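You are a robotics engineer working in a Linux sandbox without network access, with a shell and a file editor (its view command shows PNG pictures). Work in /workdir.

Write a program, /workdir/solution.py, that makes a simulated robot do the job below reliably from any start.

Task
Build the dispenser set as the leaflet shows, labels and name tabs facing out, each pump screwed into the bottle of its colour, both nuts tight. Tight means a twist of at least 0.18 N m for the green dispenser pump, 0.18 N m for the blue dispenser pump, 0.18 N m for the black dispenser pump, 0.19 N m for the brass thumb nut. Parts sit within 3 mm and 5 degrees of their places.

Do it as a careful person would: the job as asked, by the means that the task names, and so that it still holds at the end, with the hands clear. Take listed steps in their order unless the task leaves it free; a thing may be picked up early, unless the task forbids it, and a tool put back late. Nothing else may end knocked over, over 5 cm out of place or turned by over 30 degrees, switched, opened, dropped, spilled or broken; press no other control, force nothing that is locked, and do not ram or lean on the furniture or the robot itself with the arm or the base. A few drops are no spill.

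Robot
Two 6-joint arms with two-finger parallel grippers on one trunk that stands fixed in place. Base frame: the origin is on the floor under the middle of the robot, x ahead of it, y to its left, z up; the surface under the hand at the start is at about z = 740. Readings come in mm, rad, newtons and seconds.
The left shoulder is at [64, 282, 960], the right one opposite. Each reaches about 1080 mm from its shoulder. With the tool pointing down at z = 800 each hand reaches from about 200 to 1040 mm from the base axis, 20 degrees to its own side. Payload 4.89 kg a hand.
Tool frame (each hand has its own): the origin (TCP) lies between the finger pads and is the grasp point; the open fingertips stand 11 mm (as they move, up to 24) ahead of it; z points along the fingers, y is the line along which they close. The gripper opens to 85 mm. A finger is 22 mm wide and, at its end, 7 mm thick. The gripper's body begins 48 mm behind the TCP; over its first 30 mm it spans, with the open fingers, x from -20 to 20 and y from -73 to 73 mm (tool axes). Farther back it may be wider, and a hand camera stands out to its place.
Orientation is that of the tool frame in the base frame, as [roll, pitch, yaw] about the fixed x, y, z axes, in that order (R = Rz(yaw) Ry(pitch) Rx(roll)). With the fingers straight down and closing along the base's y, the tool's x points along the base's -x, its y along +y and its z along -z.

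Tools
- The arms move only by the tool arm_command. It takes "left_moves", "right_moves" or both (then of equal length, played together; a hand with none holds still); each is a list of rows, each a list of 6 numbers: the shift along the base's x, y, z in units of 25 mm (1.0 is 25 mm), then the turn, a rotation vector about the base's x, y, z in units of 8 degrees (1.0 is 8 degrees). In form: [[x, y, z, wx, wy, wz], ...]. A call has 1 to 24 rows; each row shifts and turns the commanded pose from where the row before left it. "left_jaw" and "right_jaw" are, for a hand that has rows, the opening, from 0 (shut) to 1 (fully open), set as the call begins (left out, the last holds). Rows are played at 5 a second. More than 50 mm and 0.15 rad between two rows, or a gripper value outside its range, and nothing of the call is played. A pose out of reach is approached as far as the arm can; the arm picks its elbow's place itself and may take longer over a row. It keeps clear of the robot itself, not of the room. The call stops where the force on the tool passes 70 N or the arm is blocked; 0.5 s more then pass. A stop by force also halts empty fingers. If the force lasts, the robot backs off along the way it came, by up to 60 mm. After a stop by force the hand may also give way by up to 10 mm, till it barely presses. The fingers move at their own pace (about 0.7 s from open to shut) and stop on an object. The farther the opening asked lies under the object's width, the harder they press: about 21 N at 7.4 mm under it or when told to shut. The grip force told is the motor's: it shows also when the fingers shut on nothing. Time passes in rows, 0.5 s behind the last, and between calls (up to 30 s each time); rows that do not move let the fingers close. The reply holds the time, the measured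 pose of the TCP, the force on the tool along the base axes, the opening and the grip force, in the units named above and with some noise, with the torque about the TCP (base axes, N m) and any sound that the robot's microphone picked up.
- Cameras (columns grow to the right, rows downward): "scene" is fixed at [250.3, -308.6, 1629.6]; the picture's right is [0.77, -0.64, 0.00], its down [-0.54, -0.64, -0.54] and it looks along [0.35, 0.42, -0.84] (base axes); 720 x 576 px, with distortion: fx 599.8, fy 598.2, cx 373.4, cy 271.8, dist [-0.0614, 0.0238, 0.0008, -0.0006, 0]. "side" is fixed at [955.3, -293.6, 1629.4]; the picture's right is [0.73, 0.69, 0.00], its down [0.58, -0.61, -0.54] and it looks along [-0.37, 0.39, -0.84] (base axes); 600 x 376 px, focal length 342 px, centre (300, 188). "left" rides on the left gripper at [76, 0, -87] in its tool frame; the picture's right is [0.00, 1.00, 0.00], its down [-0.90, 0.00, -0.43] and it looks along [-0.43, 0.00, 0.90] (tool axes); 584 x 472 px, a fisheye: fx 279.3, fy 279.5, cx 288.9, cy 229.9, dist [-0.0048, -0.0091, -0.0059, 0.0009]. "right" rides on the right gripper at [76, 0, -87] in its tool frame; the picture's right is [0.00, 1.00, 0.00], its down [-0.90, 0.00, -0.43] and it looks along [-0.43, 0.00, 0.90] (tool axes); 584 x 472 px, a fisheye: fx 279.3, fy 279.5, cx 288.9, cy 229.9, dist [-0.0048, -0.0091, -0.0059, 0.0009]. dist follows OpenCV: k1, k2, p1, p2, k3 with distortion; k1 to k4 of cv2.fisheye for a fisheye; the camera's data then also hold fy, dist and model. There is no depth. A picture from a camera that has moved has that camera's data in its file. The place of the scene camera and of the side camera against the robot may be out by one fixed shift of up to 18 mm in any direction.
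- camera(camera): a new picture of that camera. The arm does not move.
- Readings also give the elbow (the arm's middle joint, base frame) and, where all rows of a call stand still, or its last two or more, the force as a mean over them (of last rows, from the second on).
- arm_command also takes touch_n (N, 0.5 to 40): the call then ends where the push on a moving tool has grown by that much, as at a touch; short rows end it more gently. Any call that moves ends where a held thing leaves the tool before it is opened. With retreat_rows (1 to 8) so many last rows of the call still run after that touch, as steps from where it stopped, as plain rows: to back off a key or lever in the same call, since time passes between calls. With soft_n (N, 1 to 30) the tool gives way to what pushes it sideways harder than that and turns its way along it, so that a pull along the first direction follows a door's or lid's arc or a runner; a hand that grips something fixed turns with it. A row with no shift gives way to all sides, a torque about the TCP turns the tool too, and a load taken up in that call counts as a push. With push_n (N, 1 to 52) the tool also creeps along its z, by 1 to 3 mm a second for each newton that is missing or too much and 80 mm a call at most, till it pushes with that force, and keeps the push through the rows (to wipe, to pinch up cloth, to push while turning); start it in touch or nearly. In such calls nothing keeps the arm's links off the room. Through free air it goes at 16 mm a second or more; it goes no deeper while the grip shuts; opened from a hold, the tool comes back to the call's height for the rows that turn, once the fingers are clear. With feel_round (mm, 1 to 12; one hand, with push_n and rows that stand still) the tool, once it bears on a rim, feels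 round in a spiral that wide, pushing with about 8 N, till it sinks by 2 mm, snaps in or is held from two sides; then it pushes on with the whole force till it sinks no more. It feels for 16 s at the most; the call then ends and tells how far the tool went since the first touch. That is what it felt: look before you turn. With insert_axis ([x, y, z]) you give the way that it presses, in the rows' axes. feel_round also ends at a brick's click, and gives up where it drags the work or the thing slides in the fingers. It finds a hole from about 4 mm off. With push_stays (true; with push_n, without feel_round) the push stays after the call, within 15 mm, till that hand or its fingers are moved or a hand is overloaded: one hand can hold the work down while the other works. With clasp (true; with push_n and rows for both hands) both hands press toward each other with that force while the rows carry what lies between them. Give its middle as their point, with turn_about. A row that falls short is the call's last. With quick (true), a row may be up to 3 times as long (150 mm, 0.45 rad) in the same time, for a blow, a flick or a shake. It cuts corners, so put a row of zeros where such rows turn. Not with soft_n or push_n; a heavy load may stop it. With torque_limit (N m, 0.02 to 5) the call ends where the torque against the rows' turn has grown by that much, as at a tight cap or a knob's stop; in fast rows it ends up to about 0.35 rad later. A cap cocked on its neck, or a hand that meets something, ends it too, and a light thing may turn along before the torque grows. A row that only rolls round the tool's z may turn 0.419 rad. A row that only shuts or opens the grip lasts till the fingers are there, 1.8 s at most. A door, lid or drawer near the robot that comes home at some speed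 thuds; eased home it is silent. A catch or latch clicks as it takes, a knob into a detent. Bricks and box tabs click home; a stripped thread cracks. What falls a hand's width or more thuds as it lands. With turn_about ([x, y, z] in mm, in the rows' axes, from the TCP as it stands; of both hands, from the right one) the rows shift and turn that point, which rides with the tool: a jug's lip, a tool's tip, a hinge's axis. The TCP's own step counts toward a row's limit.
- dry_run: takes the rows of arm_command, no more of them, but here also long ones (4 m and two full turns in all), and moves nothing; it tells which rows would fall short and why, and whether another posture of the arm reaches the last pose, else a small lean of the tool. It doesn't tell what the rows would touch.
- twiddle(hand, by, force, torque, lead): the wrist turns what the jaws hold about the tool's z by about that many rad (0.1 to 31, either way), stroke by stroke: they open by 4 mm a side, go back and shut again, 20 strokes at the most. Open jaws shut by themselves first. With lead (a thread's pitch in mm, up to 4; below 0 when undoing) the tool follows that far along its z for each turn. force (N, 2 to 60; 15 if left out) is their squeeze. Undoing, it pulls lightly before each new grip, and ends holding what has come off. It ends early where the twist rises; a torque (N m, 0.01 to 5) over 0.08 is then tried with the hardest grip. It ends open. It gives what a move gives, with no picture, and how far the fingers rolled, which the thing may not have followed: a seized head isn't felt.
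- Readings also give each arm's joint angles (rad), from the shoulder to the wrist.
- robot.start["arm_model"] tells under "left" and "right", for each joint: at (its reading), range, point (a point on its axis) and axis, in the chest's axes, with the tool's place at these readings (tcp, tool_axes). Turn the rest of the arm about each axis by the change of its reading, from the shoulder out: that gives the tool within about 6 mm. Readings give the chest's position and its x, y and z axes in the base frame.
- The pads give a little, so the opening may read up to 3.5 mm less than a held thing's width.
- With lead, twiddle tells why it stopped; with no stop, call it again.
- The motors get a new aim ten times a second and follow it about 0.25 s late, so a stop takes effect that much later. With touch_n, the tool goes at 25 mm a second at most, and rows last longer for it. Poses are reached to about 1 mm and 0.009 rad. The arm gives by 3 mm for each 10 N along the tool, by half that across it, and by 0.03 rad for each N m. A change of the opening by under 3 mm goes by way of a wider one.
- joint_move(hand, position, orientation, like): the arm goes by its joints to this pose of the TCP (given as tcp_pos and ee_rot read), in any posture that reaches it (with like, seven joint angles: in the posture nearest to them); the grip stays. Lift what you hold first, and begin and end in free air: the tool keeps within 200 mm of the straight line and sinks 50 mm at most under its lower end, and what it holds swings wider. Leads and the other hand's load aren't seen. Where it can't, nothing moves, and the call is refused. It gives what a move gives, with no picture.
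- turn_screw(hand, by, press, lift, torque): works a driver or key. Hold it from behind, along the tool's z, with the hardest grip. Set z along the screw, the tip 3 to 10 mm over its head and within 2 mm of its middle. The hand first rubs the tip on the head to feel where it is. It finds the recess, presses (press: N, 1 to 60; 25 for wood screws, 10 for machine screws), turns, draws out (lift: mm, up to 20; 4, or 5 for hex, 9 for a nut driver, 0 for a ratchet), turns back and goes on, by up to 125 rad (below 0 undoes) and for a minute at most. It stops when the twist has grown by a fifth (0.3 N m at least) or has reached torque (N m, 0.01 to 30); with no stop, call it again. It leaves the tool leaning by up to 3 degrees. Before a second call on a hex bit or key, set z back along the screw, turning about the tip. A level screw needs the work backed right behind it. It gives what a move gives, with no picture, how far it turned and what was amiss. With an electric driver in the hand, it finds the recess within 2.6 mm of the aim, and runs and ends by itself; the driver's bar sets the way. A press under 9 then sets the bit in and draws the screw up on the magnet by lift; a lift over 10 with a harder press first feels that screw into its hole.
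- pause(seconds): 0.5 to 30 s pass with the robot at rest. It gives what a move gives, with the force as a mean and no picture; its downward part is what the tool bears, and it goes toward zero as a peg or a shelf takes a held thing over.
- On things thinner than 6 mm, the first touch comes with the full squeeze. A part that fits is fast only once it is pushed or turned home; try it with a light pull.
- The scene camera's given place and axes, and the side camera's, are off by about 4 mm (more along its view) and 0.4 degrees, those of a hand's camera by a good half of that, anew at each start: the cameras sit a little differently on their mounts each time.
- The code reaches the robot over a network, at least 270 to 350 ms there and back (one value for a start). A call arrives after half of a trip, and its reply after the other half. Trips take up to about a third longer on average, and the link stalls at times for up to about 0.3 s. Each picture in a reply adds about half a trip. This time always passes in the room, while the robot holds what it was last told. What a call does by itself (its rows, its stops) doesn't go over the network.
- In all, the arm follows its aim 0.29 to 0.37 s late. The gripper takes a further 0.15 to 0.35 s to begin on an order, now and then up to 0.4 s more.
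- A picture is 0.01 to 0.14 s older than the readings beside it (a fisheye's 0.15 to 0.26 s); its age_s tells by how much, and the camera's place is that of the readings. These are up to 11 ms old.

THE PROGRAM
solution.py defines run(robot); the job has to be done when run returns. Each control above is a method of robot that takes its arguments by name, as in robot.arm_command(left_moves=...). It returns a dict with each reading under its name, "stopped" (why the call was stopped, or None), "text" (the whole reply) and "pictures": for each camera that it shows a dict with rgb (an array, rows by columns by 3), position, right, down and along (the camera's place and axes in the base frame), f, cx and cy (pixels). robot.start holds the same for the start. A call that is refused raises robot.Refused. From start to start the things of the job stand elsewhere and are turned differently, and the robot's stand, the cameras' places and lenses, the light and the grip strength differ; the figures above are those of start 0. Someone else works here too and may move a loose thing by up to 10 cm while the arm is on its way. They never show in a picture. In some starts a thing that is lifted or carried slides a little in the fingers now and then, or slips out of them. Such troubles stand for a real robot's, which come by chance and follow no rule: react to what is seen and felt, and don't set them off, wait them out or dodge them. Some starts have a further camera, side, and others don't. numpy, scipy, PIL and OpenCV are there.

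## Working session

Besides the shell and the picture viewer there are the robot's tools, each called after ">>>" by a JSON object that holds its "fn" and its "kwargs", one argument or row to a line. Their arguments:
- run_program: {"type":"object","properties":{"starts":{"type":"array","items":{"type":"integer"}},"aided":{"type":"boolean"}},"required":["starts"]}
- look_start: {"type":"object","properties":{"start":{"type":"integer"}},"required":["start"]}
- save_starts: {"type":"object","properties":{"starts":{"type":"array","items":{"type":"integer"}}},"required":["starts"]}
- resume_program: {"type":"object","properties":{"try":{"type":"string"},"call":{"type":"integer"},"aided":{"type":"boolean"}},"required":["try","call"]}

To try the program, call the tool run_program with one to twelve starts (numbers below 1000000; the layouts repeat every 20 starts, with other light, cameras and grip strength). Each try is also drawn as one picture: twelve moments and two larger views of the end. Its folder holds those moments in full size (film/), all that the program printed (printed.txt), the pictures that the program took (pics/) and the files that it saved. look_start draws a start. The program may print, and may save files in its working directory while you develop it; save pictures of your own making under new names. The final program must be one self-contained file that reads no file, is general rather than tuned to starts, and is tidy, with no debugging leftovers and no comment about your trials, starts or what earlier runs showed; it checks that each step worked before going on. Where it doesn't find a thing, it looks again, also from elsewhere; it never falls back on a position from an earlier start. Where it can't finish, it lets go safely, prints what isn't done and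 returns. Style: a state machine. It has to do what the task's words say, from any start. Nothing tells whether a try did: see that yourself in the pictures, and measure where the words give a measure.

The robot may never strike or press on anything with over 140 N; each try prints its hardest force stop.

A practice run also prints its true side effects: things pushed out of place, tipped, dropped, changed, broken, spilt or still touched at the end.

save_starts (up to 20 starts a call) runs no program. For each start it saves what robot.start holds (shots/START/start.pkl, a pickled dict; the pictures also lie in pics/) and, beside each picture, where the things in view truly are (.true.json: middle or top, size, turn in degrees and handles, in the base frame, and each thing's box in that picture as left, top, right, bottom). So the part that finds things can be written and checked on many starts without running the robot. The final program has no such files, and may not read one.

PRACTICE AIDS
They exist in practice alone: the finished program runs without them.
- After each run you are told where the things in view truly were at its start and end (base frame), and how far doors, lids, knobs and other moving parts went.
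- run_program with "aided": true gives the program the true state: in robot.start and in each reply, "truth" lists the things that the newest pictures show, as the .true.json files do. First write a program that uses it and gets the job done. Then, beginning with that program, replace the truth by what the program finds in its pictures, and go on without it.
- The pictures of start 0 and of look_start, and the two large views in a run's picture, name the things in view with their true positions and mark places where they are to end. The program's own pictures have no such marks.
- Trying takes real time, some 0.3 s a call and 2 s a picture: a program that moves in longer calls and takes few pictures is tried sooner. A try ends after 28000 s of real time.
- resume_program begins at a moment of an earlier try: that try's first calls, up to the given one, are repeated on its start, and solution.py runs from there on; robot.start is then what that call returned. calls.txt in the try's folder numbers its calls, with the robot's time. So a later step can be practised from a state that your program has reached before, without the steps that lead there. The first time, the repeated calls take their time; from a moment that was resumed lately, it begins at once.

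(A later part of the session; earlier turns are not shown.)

```bash
cd /workdir && ls && ls src dev && wc -l src/* dev/*.py && cat src/10_geometry.py src/20_vision.py
```

```text
dev
pics
runs
shots
solution.py
src
start0
tt.py
v
dev:
__pycache__
ba.py
cam.py
core.py
e1.py
e2.py
lg
lib0.py
rec.py
t.py
t2.py
t3.py
t4.py
t5.py
t6.py
t7.py
t8.py
t9.py
vw.py
x.py

src:
10_geometry.py
20_vision.py
30_shapes.py
50_arm.py
  126 src/10_geometry.py
  241 src/20_vision.py
   61 src/30_shapes.py
  125 src/50_arm.py
   35 dev/ba.py
   42 dev/cam.py
   28 dev/core.py
   25 dev/e1.py
   37 dev/e2.py
   31 dev/lib0.py
   29 dev/rec.py
   10 dev/t.py
   11 dev/t2.py
    6 dev/t3.py
   16 dev/t4.py
   13 dev/t5.py
   17 dev/t6.py
   17 dev/t7.py
   31 dev/t8.py
    9 dev/t9.py
   27 dev/vw.py
   12 dev/x.py
  949 total
import itertools

import cv2
import numpy as np
from scipy.spatial.transform import Rotation

# Lengths are in mm and angles in degrees, unless a name says otherwise.

# --------------------------------------------------------------------------
# Geometry
# --------------------------------------------------------------------------

X, Y, Z = np.eye(3)


def turn(vector):
    """The rotation matrix of a rotation vector."""
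    return cv2.Rodrigues(np.radians(np.asarray(vector, float)))[0]


def turn_of(matrix):
    """The rotation vector of a rotation matrix."""
    return Rotation.from_matrix(matrix).as_rotvec(degrees=True)


def wrap(angle, period=360.0):
    return (angle + period / 2) % period - period / 2


def length(vector):
    return np.linalg.norm(vector, axis=-1)


def unit(vector):
    return vector / (length(vector)[..., None] + 1e-12)


def heading(vector):
    return float(np.degrees(np.arctan2(vector[1], vector[0])))


class Pose:
    """A frame: its origin p, and its axes as the columns of R."""

    def __init__(self, p=(0, 0, 0), R=None):
        self.p = np.array(p, float)
        self.R = np.eye(3) if R is None else np.array(R, float)

    def __matmul__(self, other):
        return Pose(self.at(other.p), self.R @ other.R)

    def __repr__(self):
        x, y, z = self.p
        return f"[{x:.1f}, {y:.1f}, {z:.1f}] yaw {self.yaw:.1f} tilt {self.tilt:.1f}"

    def at(self, points):
        return np.asarray(points, float) @ self.R.T + self.p

    def inv(self):
        return Pose(-self.p @ self.R, self.R.T)

    def shifted(self, shift):
        return Pose(self.p + shift, self.R)

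    def at_height(self, z):
        return Pose([self.p[0], self.p[1], z], self.R)

    def turned(self, vector, about=None):
        """Turned about the outer frame's axes, through a point (or its own origin)."""
        about = self.p if about is None else about
        matrix = turn(vector)
        return Pose(about + matrix @ (self.p - about), matrix @ self.R)

    def nudged(self, step):
        """Shifted by step[:3] and turned by step[3:], in its own axes."""
        return self @ Pose(step[:3], turn(step[3:]))

    def step_to(self, other):
        """The step with which nudged() gives the other pose."""
        relative = self.inv() @ other
        return np.r_[relative.p, turn_of(relative.R)]

    @property
    def yaw(self):
        return heading(self.R[:, 0])

    @property
    def tilt(self):
        return float(np.degrees(np.arccos(np.clip(self.R[2, 2], -1, 1))))


def level(x, y, z, yaw=0.0):
    return Pose([x, y, z], turn(yaw * Z))


def pointing_down(yaw=0.0, lean=0.0):
    """Tool axes. At yaw 0 the fingers close along y; a lean points them towards +x."""
    return turn(yaw * Z) @ turn(-lean * Y) @ np.diag([-1.0, 1.0, -1.0])


def corners(xs, ys, zs):
    return np.array(list(itertools.product(xs, ys, zs)), float)


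def fingertip(opening):
    """How far the fingertips stand ahead of the TCP."""
    return float(np.interp(opening, [0, 20, 28, 38, 48, 60, 72, 85],
                           [23.7, 23.9, 23.5, 22.6, 21.2, 18.9, 15.7, 11.0]))


def gripper_blocks(opening):
    """The fingers, their links and the palm, as convex sets of points in the tool frame."""
    half, tip = opening / 2, fingertip(opening)
    knuckle_y = np.interp(opening, [0, 38, 85], [62, 67, 69])
    knuckle_z = np.interp(opening, [0, 38, 85], [-62, -75, -91])
    pad = corners((-11, 11), (half, half + 7.5), (tip, tip - 38))
    back = corners((-11, 11), (half + 6, half + 13), (tip - 6, tip - 38))
    links = np.vstack([corners((-14, 14), (half + 1, half + 13), [tip - 38]),
                       corners((-14, 14), [half + 31], [tip - 45]),
                       corners((-14, 14), [knuckle_y], [knuckle_z]),
                       corners((-20, 20), (half + 1, half + 13), [tip - 46]),
                       corners((-20, 20), (6, 30), [-84])])
    palm = np.vstack([corners((-12, 12), (-20, 20), [-49]), corners((-18, 18), (-40, 40), [-85])])
    return [block * [1, side, 1] for block in (pad, back, links) for side in (-1, 1)] + [palm]


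# --------------------------------------------------------------------------
# Pictures, and fitting a part's edges to them
# --------------------------------------------------------------------------

class Mount:
    """How a hand camera sits against its stated place, as a step for Pose.nudged."""

    SPREAD = np.array([3.0, 3.0, 4.0, 0.4, 0.4, 0.4])

    def __init__(self):
        self.error = np.zeros(6)


class View:
    """A picture of a hand camera, balanced so that the table is grey."""

    def __init__(self, picture, mount, tool, opening):
        left, _, right = np.linalg.svd(np.array([picture[k] for k in ("right", "down", "along")]).T)
        self.stated = Pose(picture["position"], left @ right)
        self.mount = mount
        self.focal = np.array([picture["f"], picture.get("fy", picture["f"])])
        self.centre = np.array([picture["cx"], picture["cy"]])
        self.dist = np.array(picture["dist"][:4], float)
        self.rgb = picture["rgb"].astype(np.float32)
        self.clear = self._lens_circle()
        self.hide(tool.at(block) for block in gripper_blocks(opening))
        self._balance()

    @property
    def pose(self):
        return self.stated.nudged(self.mount.error)

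    def _lens_circle(self):
        rows, columns = np.indices(self.rgb.shape[:2])
        inside = np.hypot(columns - self.centre[0], rows - self.centre[1]) < 1.03 * self.focal[0]
        inside[:3] = inside[-3:] = inside[:, :3] = inside[:, -3:] = False
        return inside.astype(np.uint8)

    def _balance(self):
        pixels = self.rgb[::3, ::3][self.clear[::3, ::3] > 0] + 1
        grey = pixels.mean(1)
        bright = pixels[(grey >= np.median(grey)) & (grey <= np.percentile(grey, 97))]
        tint = np.log(bright / bright.mean(1, keepdims=True))
        cast = np.zeros(3)
        for width in (0.12, 0.08, 0.05, 0.03, 0.03):
            weight = np.exp(-0.5 * (length(tint - cast) / width) ** 2) + 1e-12
            cast = weight @ tint / weight.sum()
        self.rgb *= (np.exp(-cast) / np.percentile(grey, 80)).astype(np.float32)
        self.log = np.log(cv2.GaussianBlur(self.rgb, (0, 0), 0.7) + 0.08)

    def hide(self, blocks, margin=6):
        """Leave out what lies behind these convex sets of points."""
        for block in blocks:
            first, second = np.triu_indices(len(block), 1)
            share = np.linspace(0, 1, 6)[:, None, None]
            points = (block[first] * share + block[second] * (1 - share)).reshape(-1, 3)
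            hull = cv2.convexHull(np.rint(self.project(points)).astype(np.int32))
            cv2.fillConvexPoly(self.clear, hull, 0)
            cv2.polylines(self.clear, [hull], True, 0, 2 * margin)

    def _bend(self, angle):
        square = angle * angle
        k1, k2, k3, k4 = self.dist
        return 1 + square * (k1 + square * (k2 + square * (k3 + square * k4)))

    def project(self, points):
        pose = self.pose
        local = (points - pose.p) @ pose.R
        radius = np.hypot(local[..., 0], local[..., 1]) + 1e-9
        angle = np.minimum(np.arctan2(radius, local[..., 2]), 1.5)
        return local[..., :2] * (angle * self._bend(angle) / radius)[..., None] * self.focal + self.centre

    def ray(self, pixels):
        flat = (np.asarray(pixels, float) - self.centre) / self.focal
        angle = radius = length(flat)[..., None] + 1e-9
        for _ in range(8):
            angle = radius / self._bend(angle)
        return np.concatenate([flat / radius * np.sin(angle), np.cos(angle)], -1) @ self.pose.R.T

    def on_level(self, pixels, z):
        """Where the rays through these pixels meet the height z."""
        ray, eye = self.ray(pixels), self.pose.p
        return eye + ray * (z - eye[2]) / np.minimum(ray[..., 2:], -0.02)

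    def sees(self, pixels):
        return sample(self.clear, pixels, cv2.INTER_NEAREST) > 0


def sample(image, pixels, how=cv2.INTER_LINEAR):
    """The image's values at an array of (column, row) places; zero outside of it."""
    flat = pixels.reshape(-1, 2)
    padded = np.zeros(((len(flat) // 512 + 1) * 512, 2), np.float32)
    padded[:len(flat)] = flat
    values = cv2.remap(image, padded.reshape(-1, 512, 2), None, how)
    return values.reshape(len(padded), -1)[:len(flat)].reshape(pixels.shape[:-1] + image.shape[2:])


class Edges:
    """Points along a part's edges, in its own frame.

    Each has the edge's direction (along), the way off the part (out) and the normals of the faces
    beside it. It shows where just one of those faces is seen; a rim or a print has only one.
    Going out, the colour weighted by tint rises; where signed is 0, it may also fall.
    """

    FIELDS = ("point", "along", "out", "face", "other_face", "tint")

    def __init__(self, point, along, out, face, other_face, tint, signed=1):
        for name, value in zip(self.FIELDS, (point, along, out, face, other_face, tint)):
            setattr(self, name, np.array(np.broadcast_to(value, np.shape(point)), float))
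        self.signed = np.array(np.broadcast_to(signed, len(point)))

    def __add__(self, other):
        return Edges(*(np.concatenate([getattr(self, name), getattr(other, name)])
                       for name in self.FIELDS + ("signed",)))

    def __getitem__(self, which):
        return Edges(*(getattr(self, name)[which] for name in self.FIELDS + ("signed",)))

    def showing(self, eye):
        """Which points show from the eye (or from each of several eyes), given in the part's frame."""
        sight = unit(eye[..., None, :] - self.point)
        first, second = (sight * self.face).sum(-1), (sight * self.other_face).sum(-1)
        return np.where(self.other_face.any(1), (first > 0) != (second > 0), first > 0.2)


class Match:
    """The edge in one view that lies nearest to each showing point of a part."""

    STEP = 0.5

    def __init__(self, edges, pose, view, reach):
        edges = edges[edges.showing(pose.inv().at(view.pose.p))]
        pixel = view.project(pose.at(edges.point))
        along = unit(view.project(pose.at(edges.point + 0.2 * edges.along)) - pixel)
        normal = along[:, ::-1] * [1, -1]
        outward = view.project(pose.at(edges.point + 0.2 * edges.out)) - pixel
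        normal *= np.where((normal * outward).sum(1) < 0, -1, 1)[:, None]
        offset, strength = self._strongest(edges, view, pixel, along, normal, reach)
        target = pixel + offset[:, None] * normal
        seen = view.sees(pixel) & view.sees(target)
        found = seen & (strength > 0.035)
        self.view, self.expected = view, int(seen.sum())
        self.point, self.target, self.normal = edges.point[found], target[found], normal[found]
        self.weight = np.minimum(strength[found] / 0.12, 1)

    def _strongest(self, edges, view, pixel, along, normal, reach):
        offsets = np.arange(-reach - 1.5, reach + 1.6, self.STEP)
        line = pixel[:, None] + offsets[:, None] * normal[:, None]
        colour = sum(sample(view.rgb, line + side * along[:, None], cv2.INTER_CUBIC)
                     for side in (-1.5, -0.5, 0.5, 1.5)) / 4
        value, grey = (colour * edges.tint[:, None]).sum(2), colour.mean(2)
        slope = value[:, 4:] + value[:, 3:-1] - value[:, 1:-3] - value[:, :-4]
        slope = np.where(edges.signed[:, None], slope, abs(slope)) / 1.5
        before, here, after = slope[:, :-2], slope[:, 1:-1], slope[:, 2:]
        strength = np.where((here >= before) & (here > after), here, 0) / (grey[:, 3:-3] + 0.15)
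        offsets = offsets[3:-3]
        merit = np.sqrt(np.clip(strength, 0, 0.5)) * np.exp(-0.7 * (offsets / reach) ** 2)
        best = np.arange(len(pixel)), merit.argmax(1)
        fine = (after - before)[best] / (2 * np.maximum((2 * here - before - after)[best], 1e-6))
        return offsets[best[1]] + self.STEP * np.clip(fine, -0.5, 0.5), strength[best]

    def misses(self, pose):
        return ((self.view.project(pose.at(self.point)) - self.target) * self.normal).sum(1)


class Fit:
    """A part's pose as fitted to its edges in some views, beginning at a guess.

    spread says how far the guess may be off, as a step in the part's own axes (0 holds it fixed).
    The mounts that are named are fitted along with it. quality is the share of the expected edge
    points that were found in their place, and doubt is what is left of the spread.
    """

    def __init__(self, edges, guess, views, spread, reaches=(6, 4, 2.5, 2, 2), mounts=()):
        self.guess, self.mounts = guess, mounts
        spread = np.concatenate([spread] + [mount.SPREAD for mount in mounts]).astype(float)
        state = np.concatenate([np.zeros(6)] + [mount.error for mount in mounts])
        free = np.flatnonzero(spread)
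        prior = np.diag(spread[free] ** -2)
        for reach in reaches:
            self.matches = [Match(edges, self._take(state), view, reach) for view in views]
            misses = self._misses(state)
            slopes = np.stack([(self._misses(state + 0.01 * np.eye(len(state))[i]) - misses) / 0.01
                               for i in free], 1)
            trust = np.concatenate([match.weight for match in self.matches])
            step = np.zeros(len(free))
            for width in reach * np.array([0.8, 0.5, 0.3, 0.25, 0.25]):
                weighted = slopes.T * trust / (1 + ((misses + slopes @ step) / width) ** 2)
                certainty = weighted @ slopes + prior
                step = -np.linalg.solve(certainty, weighted @ misses + prior @ state[free])
            state[free] += step
        self.pose = self._take(state)
        self.expected = sum(match.expected for match in self.matches)
        self.quality = float((abs(self._misses(state)) < 1.0).sum() / max(self.expected, 12))
        doubt = np.zeros(len(state))
        doubt[free] = np.sqrt(np.diag(np.linalg.inv(certainty)))
        self.doubt = doubt[:6]

    def _take(self, state):
        for index, mount in enumerate(self.mounts, 1):
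            mount.error = state[6 * index:6 * index + 6].copy()
        return self.guess.nudged(state[:6])

    def _misses(self, state):
        pose = self._take(state)
        return np.concatenate([match.misses(pose) for match in self.matches])


def contrast(edges, origins, axes, views, gap):
    """For a part at each of many origins: how well the colour steps across its edges (-1 to 1)."""
    total, count = np.zeros(len(origins)), np.zeros(len(origins))
    for view in views:
        inner, outer = (view.project(origins[:, None] + (edges.point + side * gap * edges.out) @ axes.T)
                        for side in (-1, 1))
        showing = edges.showing((view.pose.p - origins) @ axes)
        seen = showing & view.sees(inner) & view.sees(outer)
        rise = ((sample(view.log, outer) - sample(view.log, inner)) * edges.tint).sum(2)
        total += (np.tanh(np.where(edges.signed, rise, abs(rise)) / 0.3) * seen).sum(1)
        count += 0.6 * seen.sum(1) + 0.4 * showing.sum(1)
    return total / np.maximum(count, 8)


def search(edges, around, views, radius, step, yaws=(0,), keep=1):
    """The best (score, pose) pairs on a level grid around a pose, which is also turned by each yaw."""
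    ticks = np.arange(-(radius // step), radius // step + 1) * step
    shifts = corners(ticks, ticks, [0])
    origins = around.p + shifts[length(shifts) <= radius]
    found = []
    for yaw in yaws:
        axes = turn(yaw * Z) @ around.R
        scores = np.concatenate([contrast(edges, part, axes, views, max(0.6 * step, 1.5))
                                 for part in np.array_split(origins, len(origins) // 1500 + 1)])
        found += [(scores[i], Pose(origins[i], axes)) for i in np.argsort(-scores)[:8 * keep - 7]]
    best = []
    for score, pose in sorted(found, key=lambda pair: -pair[0]):
        if len(best) < keep and all(length(pose.p - other.p) > 3 * step for _, other in best):
            best.append((score, pose))
    return best
```

```bash
cd /workdir && cat src/30_shapes.py src/50_arm.py && for f in core rec x vw; do echo "#### $f"; cat dev/$f.py; done; cat dev/lg; cat tt.py; cat solution.py
```

```text
# --------------------------------------------------------------------------
# The parts' shapes. A part's frame has its origin under its middle and x along its length.
# --------------------------------------------------------------------------

DARK = np.ones(3) / 3
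NO_FACE = np.zeros(3)


def outline(size_x, size_y, radius, spacing):
    """Points round a rounded rectangle in the plane z = 0, and their outward normals."""
    points, normals = [], []
    for quarter in range(4):
        half_out, half_side = np.roll([size_x / 2, size_y / 2], quarter)
        axes = turn(90 * quarter * Z)
        straight = half_side - radius
        count = int(np.ceil(2 * straight / spacing))
        for side in (np.arange(count) + 0.5) / max(count, 1) * 2 * straight - straight:
            points.append(axes @ [half_out, side, 0])
            normals.append(axes @ X)
        count = int(round(radius * np.pi / 2 / spacing))
        for angle in (np.arange(count) + 0.5) / max(count, 1) * 90:
            normal = turn(angle * Z) @ X
            points.append(axes @ ([half_out - radius, straight, 0] + radius * normal))
            normals.append(axes @ normal)
    return np.array(points), np.array(normals)


def rim(shape, middle, tint=DARK, signed=1, face=Z):
    """The edge of an opening in a level face."""
    points, normals = shape
    return Edges(points + middle, np.cross(Z, normals), normals, face, NO_FACE, tint, signed)


def slab(shape, bottom, top, tint=DARK, signed=1, middle=NO_FACE):
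    """The upper and lower edges of an upright prism, as far as they bound it in a view."""
    points, normals = shape
    lower, upper = (Edges(points + middle + z * Z, np.cross(Z, normals), normals + 0.3 * face,
                          face, normals, tint, signed) for z, face in ((bottom, -Z), (top, Z)))
    return lower + upper


def circle(radius, spacing):
    return outline(2 * radius, 2 * radius, radius, spacing)


# The base's frame lies on the table under the middle pocket; the name tabs are on its -x side.
BASE_TOP = 32.0
POCKET_PITCH = 72.0
POST_Y = 128.0
TROUGH_X = -47.0
SLOT_X = -78.0


def base_edges(spacing):
    edges = slab(outline(123.8, 291.8, 0, 2 * spacing), 0, BASE_TOP, [-0.6, -0.2, 1.0], middle=-30 * X)
    for y in (-POCKET_PITCH, 0, POCKET_PITCH):
        edges += rim(outline(39.7, 50.6, 16.3, spacing), [0, y, BASE_TOP])
        edges += rim(outline(6.2, 55.2, 0, spacing), [SLOT_X, y, BASE_TOP])
    return edges


# --------------------------------------------------------------------------
# One arm with its gripper and camera
# --------------------------------------------------------------------------

FULL_OPENING = 85.0
STILL = [0.0] * 6


class Setback(Exception):
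    """A step did not go as it should."""


class Arm:
    def __init__(self, robot, side):
        self.robot, self.side = robot, side
        self.reply = robot.start
        self.aim = self.pose
        self.mount = Mount()
        model = robot.start["arm_model"][side]
        points, axes = np.array(model["point"]), np.array(model["axis"])
        self.shoulder = np.array(robot.start["chest position"]) + points[0]
        self.wrist_offset = (points[6] - points[0]) @ axes[1]
        self.wrist_link = length(points[6] - points[5])
        self.hand_length = length(model["tcp"] - points[6])
        self.full_stretch = length(np.cross(np.diff(points[[1, 3, 4]], axis=0), axes[1])).sum()

    def reading(self, name):
        return np.array(self.reply[f"{self.side}_{name}"], float)

    @property
    def pose(self):
        return Pose(self.reading("tcp_pos"), Rotation.from_euler("xyz", self.reading("ee_rot")).as_matrix())

    @property
    def opening(self):
        return float(self.reading("width"))

    def posture(self, pose):
        """For a tool pose: the stretch that the arm has to spare, and the heading of its plane."""
        wrist = pose.p - self.hand_length * pose.R[:, 2] - self.shoulder
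        bearing = heading(wrist) - np.degrees(np.arcsin(np.clip(self.wrist_offset / length(wrist[:2]), -1, 1)))
        across = turn(bearing * Z) @ Y
        forearm_end = wrist - self.wrist_offset * across - self.wrist_link * unit(np.cross(pose.R[:, 2], across))
        return self.full_stretch - length(forearm_end), bearing

    def split(self, pose):
        """The tool's yaw, counted within the wrist's range, and its lean as a rotation vector."""
        x, y, z, w = Rotation.from_matrix(pose.R @ pointing_down()).as_quat()
        bearing = self.posture(pose)[1]
        yaw = bearing + wrap(2 * np.degrees(np.arctan2(z, w)) - bearing)
        return yaw, turn_of(turn(-yaw * Z) @ pose.R @ pointing_down())

    def roll(self, pose):
        """How far the last joint is from the middle of its range."""
        return self.split(pose)[0] - self.posture(pose)[1]

    def between(self, start, end, share):
        (yaw_a, lean_a), (yaw_b, lean_b) = self.split(start), self.split(end)
        axes = turn((yaw_a + share * (yaw_b - yaw_a)) * Z) @ turn(lean_a + share * (lean_b - lean_a))
        return Pose(start.p + share * (end.p - start.p), axes @ pointing_down())

    def line(self, start, end, speed):
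        """The poses of the rows from one pose to another; fast lines ease in and out."""
        (yaw_a, lean_a), (yaw_b, lean_b) = self.split(start), self.split(end)
        angle = np.hypot(yaw_b - yaw_a, length(lean_b - lean_a))
        count = int(np.ceil(max(length(end.p - start.p) / (speed / 5), angle / 7.5, 1)))
        steps = np.r_[0.35, 0.7, np.ones(count - 2), 0.7, 0.35] if count > 2 and speed > 50 else np.ones(count)
        return [self.between(start, end, share) for share in np.cumsum(steps) / steps.sum()]

    def play(self, poses, opening=None, **options):
        """Move through these poses, one to a row. Gives the reason of a stop, or None."""
        if opening is not None:
            options[f"{self.side}_jaw"] = float(np.clip(opening / FULL_OPENING, 0, 1))
        for first in range(0, len(poses), 24):
            track = [self.aim] + poses[first:first + 24]
            rows = [np.r_[(b.p - a.p) / 25, turn_of(b.R @ a.R.T) / 8].round(6).tolist()
                    for a, b in zip(track, track[1:])]
            self.reply = self.robot.arm_command(**{f"{self.side}_moves": rows}, **options)
            self.aim = self.pose if self.reply["stopped"] or "push_n" in options else track[-1]
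            if self.reply["stopped"]:
                return self.reply["stopped"]
        return None

    def move(self, *targets, speed=220, opening=None):
        """Move through free air."""
        track = [self.aim, *targets]
        stop = self.play([pose for a, b in zip(track, track[1:]) for pose in self.line(a, b, speed)], opening)
        if stop:
            raise Setback(f"the {self.side} arm was {stop}")
        self.aim = self.aim.nudged(0.25 * self.aim.step_to(self.pose))

    def settle(self, target, points=((0, 0, 0),), within=0.4):
        """Correct the aim till these points of the tool frame stand over their places.

        The arm ignores tiny moves, so each correction rides on a small hop.
        """
        for attempt in range(6):
            miss = (target.at(points) - self.pose.at(points)) * [1, 1, 0]
            if length(miss).max() < within + 0.06 * attempt:
                break
            gain = 0.8 if attempt == 0 else 0.5
            aim = self.aim.shifted(gain * miss.mean(0))
            if len(points) > 1:
                aim = aim.turned(0.5 * turn_of(target.R @ self.pose.R.T) * Z, aim.at(points).mean(0))
            self.play([aim.shifted(3 * Z), aim, aim])

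    def feel(self, shift, force, speed=15):
        """Move by a shift, or till something pushes back. Tells whether it did."""
        return self.play(self.line(self.aim, self.aim.shifted(shift), speed), touch_n=force) is not None

    def grip(self, opening):
        """Set the fingers and wait till they stand."""
        self.play([self.aim] * 3, opening)
        return self.opening

    def force(self):
        self.reply = self.robot.pause(seconds=0.5)
        return self.reading("mean force")

    def look(self):
        self.reply = self.robot.pause(seconds=0.5)
        picture = self.robot.camera(camera=self.side)["pictures"][self.side]
        return View(picture, self.mount, self.pose, self.opening)


#### core
import glob,pickle,sys,time
for _f in sorted(glob.glob('/workdir/src/*.py')): exec(compile(open(_f).read(),_f,'exec'))
from vw import load,mont
np.set_printoptions(precision=2,suppress=True,linewidth=160)
def toolof(r,h): return Pose(r[h+'_tcp_pos'],Rotation.from_euler('xyz',r[h+'_ee_rot']).as_matrix())
def mkview(P,M): 
    h=P['cam']; v=View(P,M[h],toolof(P['read'],h),P['read'][h+'_width']); v.P=P; return v
def disp(v): return np.clip(v.rgb*190,0,255).astype(np.uint8)
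def draw(v,items=(),fits=(),box=None,s=2):
    im=disp(v); im[v.clear==0]=im[v.clear==0]//2+np.array([40,0,40],np.uint8)
    x0,y0=0,0
    if box is not None:
        c=v.project(np.array(box[0],float)); w=box[1]; x0,y0=int(c[0]-w),int(c[1]-w)
        im=cv2.warpAffine(im,np.float32([[1,0,-x0],[0,1,-y0]]),(2*w,2*w))
    im=cv2.resize(im,None,fx=s,fy=s,interpolation=cv2.INTER_CUBIC)
    def pt(p,c):
        for u in p: cv2.circle(im,tuple(int(round(a)) for a in (u-[x0,y0]+.5)*s-.5),1 if s>1 else 0,c,-1)
    for e,pose in items:
        pt(v.project(pose.at(e.point[e.showing(pose.inv().at(v.pose.p))])),(255,0,0))
    for f in fits:
        for m in f.matches:
            if m.view is v: pt(m.target,(0,255,255))
    return im
def plane(v,o,a,b,w,h,res,oo=(0,0),sg=(1,1),step=10,gain=1):
    from cam import grid
    i,j=np.meshgrid((np.arange(int(w/res))*res-w/2),(np.arange(int(h/res))*res-h/2))
    P=np.array(o,float)+i[...,None]*np.array(a,float)+j[...,None]*np.array(b,float)
    return grid(sample(disp(v),v.project(P),cv2.INTER_CUBIC),w,h,res,step,gain,oo,sg)
#### rec
import pickle,time
class Rec:
    """Development wrapper: logs calls, keeps pictures with readings and truth."""
    def __init__(s,r):
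        s.r=r; s.start=r.start; s.Refused=r.Refused; s.last=r.start; s.shots=[]; s.tag=''; s.n=0; s.log=open('log.txt','w'); s.T={}
        s._truth(r.start)
    def _truth(s,o):
        ts=o.get('truth') or []
        for t in ts: s.T[t['name']]=t
        s.now=ts
    def note(s,*a): print(f'#{s.n}',*a,file=s.log,flush=True)
    def __getattr__(s,name):
        def f(**k):
            o=getattr(s.r,name)(**k); s.n+=1; s._truth(o)
            if name=='camera':
                P=dict(o['pictures'][k['camera']]); P.update(cam=k['camera'],tag=s.tag,n=s.n,truth=o.get('truth'),read={a:b for a,b in s.last.items() if a not in('pictures','text','arm_model','truth')})
                P.pop('rgb'); s.shots.append(P)
                with open('meta.pkl','ab') as fh: pickle.dump(P,fh)
                s.note('  shot',len(s.shots)-1,k['camera'],s.tag)
            elif 'time_s' in o:
                s.last=o
                hs=[h for h in('left','right') if h+'_moves' in k or k.get('hand')==h]
                extra={a:b for a,b in o.items() if not a.startswith(('left','right','chest','stopped')) and a not in('text','time_s','truth','pictures')}
                for h in hs:
                    s.note('  ',name[:3],h[0],len(k.get(h+'_moves',[])),{a:(round(b,2) if isinstance(b,float) else b) for a,b in k.items() if 'moves' not in a} or '',o[h+'_tcp_pos'],o[h+'_ee_rot'],'w',o[h+'_width'],'g',o[h+'_grip_force'],'F',o.get(h+'_mean force',o[h+'_wrist_force']),'T',o[h+'_ft_torque'],(o['stopped'] or '')[:150],extra or '')
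                if not hs and extra: s.note('  ',name,extra)
            return o
        return f
    def save(s): pass
#### x
from core import *
from rec import Rec
class Xp:
    def __init__(s,robot):
        s.r=Rec(robot); s.L=Arm(s.r,'left'); s.R=Arm(s.r,'right')
    def tp(s,name,t=None):
        t=t or s.r.T[name]; return level(t['centre'][0],t['centre'][1],t['foot_top_z'][0],t['yaw'])
    def tell(s,name):
        for t in s.r.now:
            if name in t['name']: s.r.note('TRUTH',t['name'],t['centre'],t.get('yaw'),t.get('tilt'),t.get('foot_top_z'),t.get('now'))
    def look(s,a,tag): s.r.tag=tag; return a.look()
def hp(x,y,z,yaw=0,lean=0): return Pose([x,y,z],pointing_down(yaw,lean))
#### vw
import pickle,cv2,numpy as np,sys
import glob,os
class Lazy(dict):
    def __missing__(s,k):
        if k=='rgb': return cv2.imread(s['file'])[...,::-1]
        raise KeyError(k)
def load(run):
    d=glob.glob(f'/workdir/runs/{run}*')[0]
    if os.path.exists(d+'/shots.pkl'): return pickle.load(open(d+'/shots.pkl','rb'))
    S=[]
    with open(d+'/meta.pkl','rb') as f:
        while f.peek(1): S.append(Lazy(pickle.load(f)))
    fs=sorted(glob.glob(d+'/pics/*.png'),key=lambda x:int(os.path.basename(x).split('_')[0]))[-len(S):]
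    for P,f in zip(S,fs): P['file']=f
    return S
def mont(ims,cols=3,out='/workdir/v/a.png',labels=None,scale=1):
    ims=[cv2.resize(np.ascontiguousarray(i[...,::-1]) if i.ndim==3 else cv2.cvtColor(i,cv2.COLOR_GRAY2BGR),None,fx=scale,fy=scale,interpolation=cv2.INTER_CUBIC if scale>=1 else cv2.INTER_AREA) for i in ims]
    H=max(i.shape[0] for i in ims); W=max(i.shape[1] for i in ims)
    rows=(len(ims)+cols-1)//cols
    M=np.zeros((rows*H,min(cols,len(ims))*W,3),np.uint8)
    for k,i in enumerate(ims):
        cv2.putText(i,str(labels[k] if labels else k),(4,16),0,.55,(0,255,255),1)
        M[k//cols*H:k//cols*H+i.shape[0],k%cols*W:k%cols*W+i.shape[1]]=i
    cv2.imwrite(out,M)
if __name__=='__main__':
    S=load(sys.argv[1]); idx=[int(x) for x in sys.argv[2].split(',')]
    mont([S[i]['rgb'] for i in idx],int(sys.argv[3]) if len(sys.argv)>3 else 3,labels=[f"{i} {S[i].get('tag','')}" for i in idx],out='/workdir/v/'+(sys.argv[4] if len(sys.argv)>4 else 'a')+'.png')
#!/bin/bash
cat /workdir/runs/$1*/log.txt | grep -v "pump head" | sed -E "s/the force on the tool changed by.*//; s/  */ /g; s/stopped in row ([0-9]+) \([a-z ]*\):/STOP\1/; s/dispenser //; s/ None$//; s/'//g; s/, /,/g; s/\.0([],])/\1/g"
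import json,glob
def truth(s,root='shots'):
    T={}
    for f in sorted(glob.glob(f'{root}/{s}/pics/000_*.true.json')):
        for t in json.load(open(f))['things']:
            T[(t['name'],tuple(t['centre']))]=t
    return list(T.values())
if __name__=='__main__':
    import collections
    N=collections.defaultdict(list)
    for s in range(20):
        for t in truth(s):
            N[t['name']].append((s,[int(x) for x in t['centre']],t.get('yaw'),t.get('size')))
    for n,l in N.items():
        if 'head' in n: continue
        print(n,set(str(x[3]) for x in l))
        print('   ',' '.join(f"{x[0]}:{x[1][0]},{x[1][1]},{x[1][2]}/{x[2]:.0f}" for x in l))
    print(list(N))
import sys; sys.path.insert(0,'/workdir/dev')
from x import *
def run(robot):
    robot.start.setdefault('arm_model',pickle.load(open('/workdir/shots/6/start.pkl','rb'))['arm_model'])
    x=Xp(robot); L,R=x.L,x.R
    B=level(785.0,0,740)
    R.move(hp(500,-250,1000))
    name='locking bar'; G=Pose([0,0,2+fingertip(48)-9],pointing_down(0)); T=B@level(0,0,133,-90)
    L.move(T@G,speed=25); L.settle(T@G,G.inv().at([[128,0,0],[-128,0,0]]))
    L.feel(-30*Z,8); x.tell(name); L.grip(64); L.move(L.aim.at_height(950),hp(500,350,1050))
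    def roll(a,ang,step=20,pitch=0,**k):
        n=int(np.ceil(abs(ang)/step)); return a.play([a.aim.turned(ang*(i+1)/n*Z).shifted(pitch*ang/360*(i+1)/n*Z) for i in range(n)],**k)
    name='black dispenser pump'; G=Pose([0,0,fingertip(28)+6],pointing_down(0)); P=level(725,-275,855,-90)
    R.move((P@G).shifted(70*Z),opening=40); x.look(R,'over'); R.feel(-70*Z,5,25); R.settle(P@G); x.look(R,'around'); R.grip(0); x.look(R,'held')
    T=B@level(0,-72,134,150)
    R.move(R.aim.shifted(135*Z),(T@G).shifted(118*Z)); x.look(R,'hover'); L.move(hp(700,30,930,-50,45)); x.look(L,'hover'); x.tell(name)
    R.feel(-112*Z,4,25); R.settle(T@G); x.look(L,'low'); R.feel(-25*Z,4); x.look(L,'on'); x.tell(name); L.move(hp(500,350,1050))
    R.move(R.aim.shifted(-1.5*Z)); R.force(); x.tell(name)
    done=False
    for s in range(6):
        for i in range(3):
            stop=roll(R,-60,10,3,torque_limit=.1); x.tell(name)
            if stop: done=True; break
        if done: break
        R.grip(40); x.tell(name); a=R.aim; R.move(a.shifted(52*Z)); roll(R,180,23); R.feel(-52*Z,5,25); R.grip(0); x.tell(name)
    for i in range(14):
        R.play([R.aim.turned(-3*Z)]*3); x.tell(name)
        if abs(R.reading('ft_torque')[2])>.42: break
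    R.grip(40); R.move(R.aim.shifted(60*Z)); x.look(R,'after'); x.tell(name)
    name='green dispenser pump'; G=Pose([0,0,8],pointing_down(180,22)).nudged([0,0,-20,0,0,0]); P=level(795,-275,855,-90)
    R.move(R.aim.at_height(1000),(P@G).at_height(1000),(P@G).shifted(70*Z),opening=40); x.look(R,'over'); R.feel(-70*Z,5,25); R.settle(P@G); R.grip(0); x.look(R,'held'); x.tell(name)
    T=B@level(0,72,134,-150)
    R.move(R.aim.shifted(135*Z),(T@G).shifted([-80,-250,118]),(T@G).shifted([-80,0,118]),(T@G).shifted(118*Z)); x.look(R,'hover'); x.tell(name)
    R.feel(-112*Z,4,25); R.settle(T@G); R.feel(-25*Z,6); x.tell(name); R.grip(40); x.tell(name); R.move(R.aim.shifted(60*Z)); x.look(R,'after'); x.tell(name)
    R.move(hp(500,-350,1050))
    name='drip trough'; P=level(568,1,740,-91); G=Pose([-109,0,9],pointing_down(90,18)).nudged([0,0,-23,0,0,0])
    L.move((P@G).at_height(950),(P@G).shifted(40*Z),opening=22); x.look(L,'over'); L.feel(-40*Z,5,25); L.settle(P@G); L.grip(0); x.look(L,'held'); x.tell(name)
    T=B@level(-47,0,38,-90)
    L.move(L.aim.shifted(55*Z)); x.look(L,'up'); x.tell(name); L.move((T@G).shifted([-25,0,17])); x.look(L,'hover'); R.move(hp(660,-90,830,0,25),opening=85); x.look(R,'hover'); x.tell(name)
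    L.move(T@G,speed=25); L.settle(T@G,G.inv().at([[110,0,0],[-110,0,0]])); x.look(L,'low'); x.look(R,'low'); x.tell(name); L.feel(-20*Z,5); x.tell(name); L.grip(16); L.move(L.aim.shifted([0,0,15]),L.aim.shifted([-60,0,60])); x.look(R,'after'); x.tell(name)
    for name,P,y in (('black name tab',level(667,213,745,-92),0),('green name tab',level(707,212,745,-92),72)):
        G=Pose([0,0,20],pointing_down(90,15)).nudged([0,0,-fingertip(54)+9,0,0,0])
        L.move(hp(620,200,900,0,15),(P@G).shifted(40*Z),opening=68); x.look(L,'over'); L.feel(-40*Z,5,25); L.settle(P@G); L.grip(0); x.look(L,'held'); x.tell(name)
        T=B@level(-78,y,35,-90)
        L.move(L.aim.shifted(60*Z),(T@G).shifted([-40,212-y,30]),(T@G).shifted([-40,0,30]),(T@G).shifted(8*Z)); L.move(T@G,speed=25); L.settle(T@G,[G.inv().p]); x.look(L,'hover'); x.look(R,'hover'); x.tell(name)
        L.feel(-25*Z,5); x.tell(name); L.feel(-25*Z,12); x.tell(name); L.grip(64); L.move(L.aim.shifted([-10,0,40])); x.look(L,'after'); x.tell(name)
```

```bash
cd /workdir && ls runs && dev/lg 008 | grep shot | tr '\n' ';' ; echo; dev/lg 007 | grep shot | tr '\n' ';'; echo; dev/lg 006 | grep shot | tr '\n' ';'; python3 dev/vw.py 008 0,1,2,3,4,6,7,10,11 3
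```

```text
002_start6
003_start6
004_start6
005_start6
006_start26
007_start26
008_start26
#10 shot 0 right over;#15 shot 1 right around;#18 shot 2 right held;#22 shot 3 right hover;#25 shot 4 left hover;#30 shot 5 left low;#33 shot 6 left on;#73 shot 7 right after;#76 shot 8 right over;#82 shot 9 right held;#86 shot 10 right hover;#92 shot 11 right after;#96 shot 12 left over;#101 shot 13 left held;#104 shot 14 left up;#107 shot 15 left hover;#110 shot 16 right hover;#115 shot 17 left low;#117 shot 18 right low;#122 shot 19 right after;#125 shot 20 left over;#130 shot 21 left held;
#8 shot 0 left bar on;#12 shot 1 left bar after;#16 shot 2 right over;#21 shot 3 right held;#24 shot 4 right hover;#28 shot 5 right on;#43 shot 6 right after;
#4 shot 0 right cal;#7 shot 1 right cal;#10 shot 2 right cal;#13 shot 3 right cal;#16 shot 4 right cal;#19 shot 5 right cal;#28 shot 6 left cal;#31 shot 7 left cal;#34 shot 8 left cal;#37 shot 9 left cal;#40 shot 10 left cal;#43 shot 11 left cal;#60 shot 12 left after;#75 shot 13 left after;#92 shot 14 left after;#97 shot 15 left over;#104 shot 16 left held;#107 shot 17 left hover;#110 shot 18 right hover;
```

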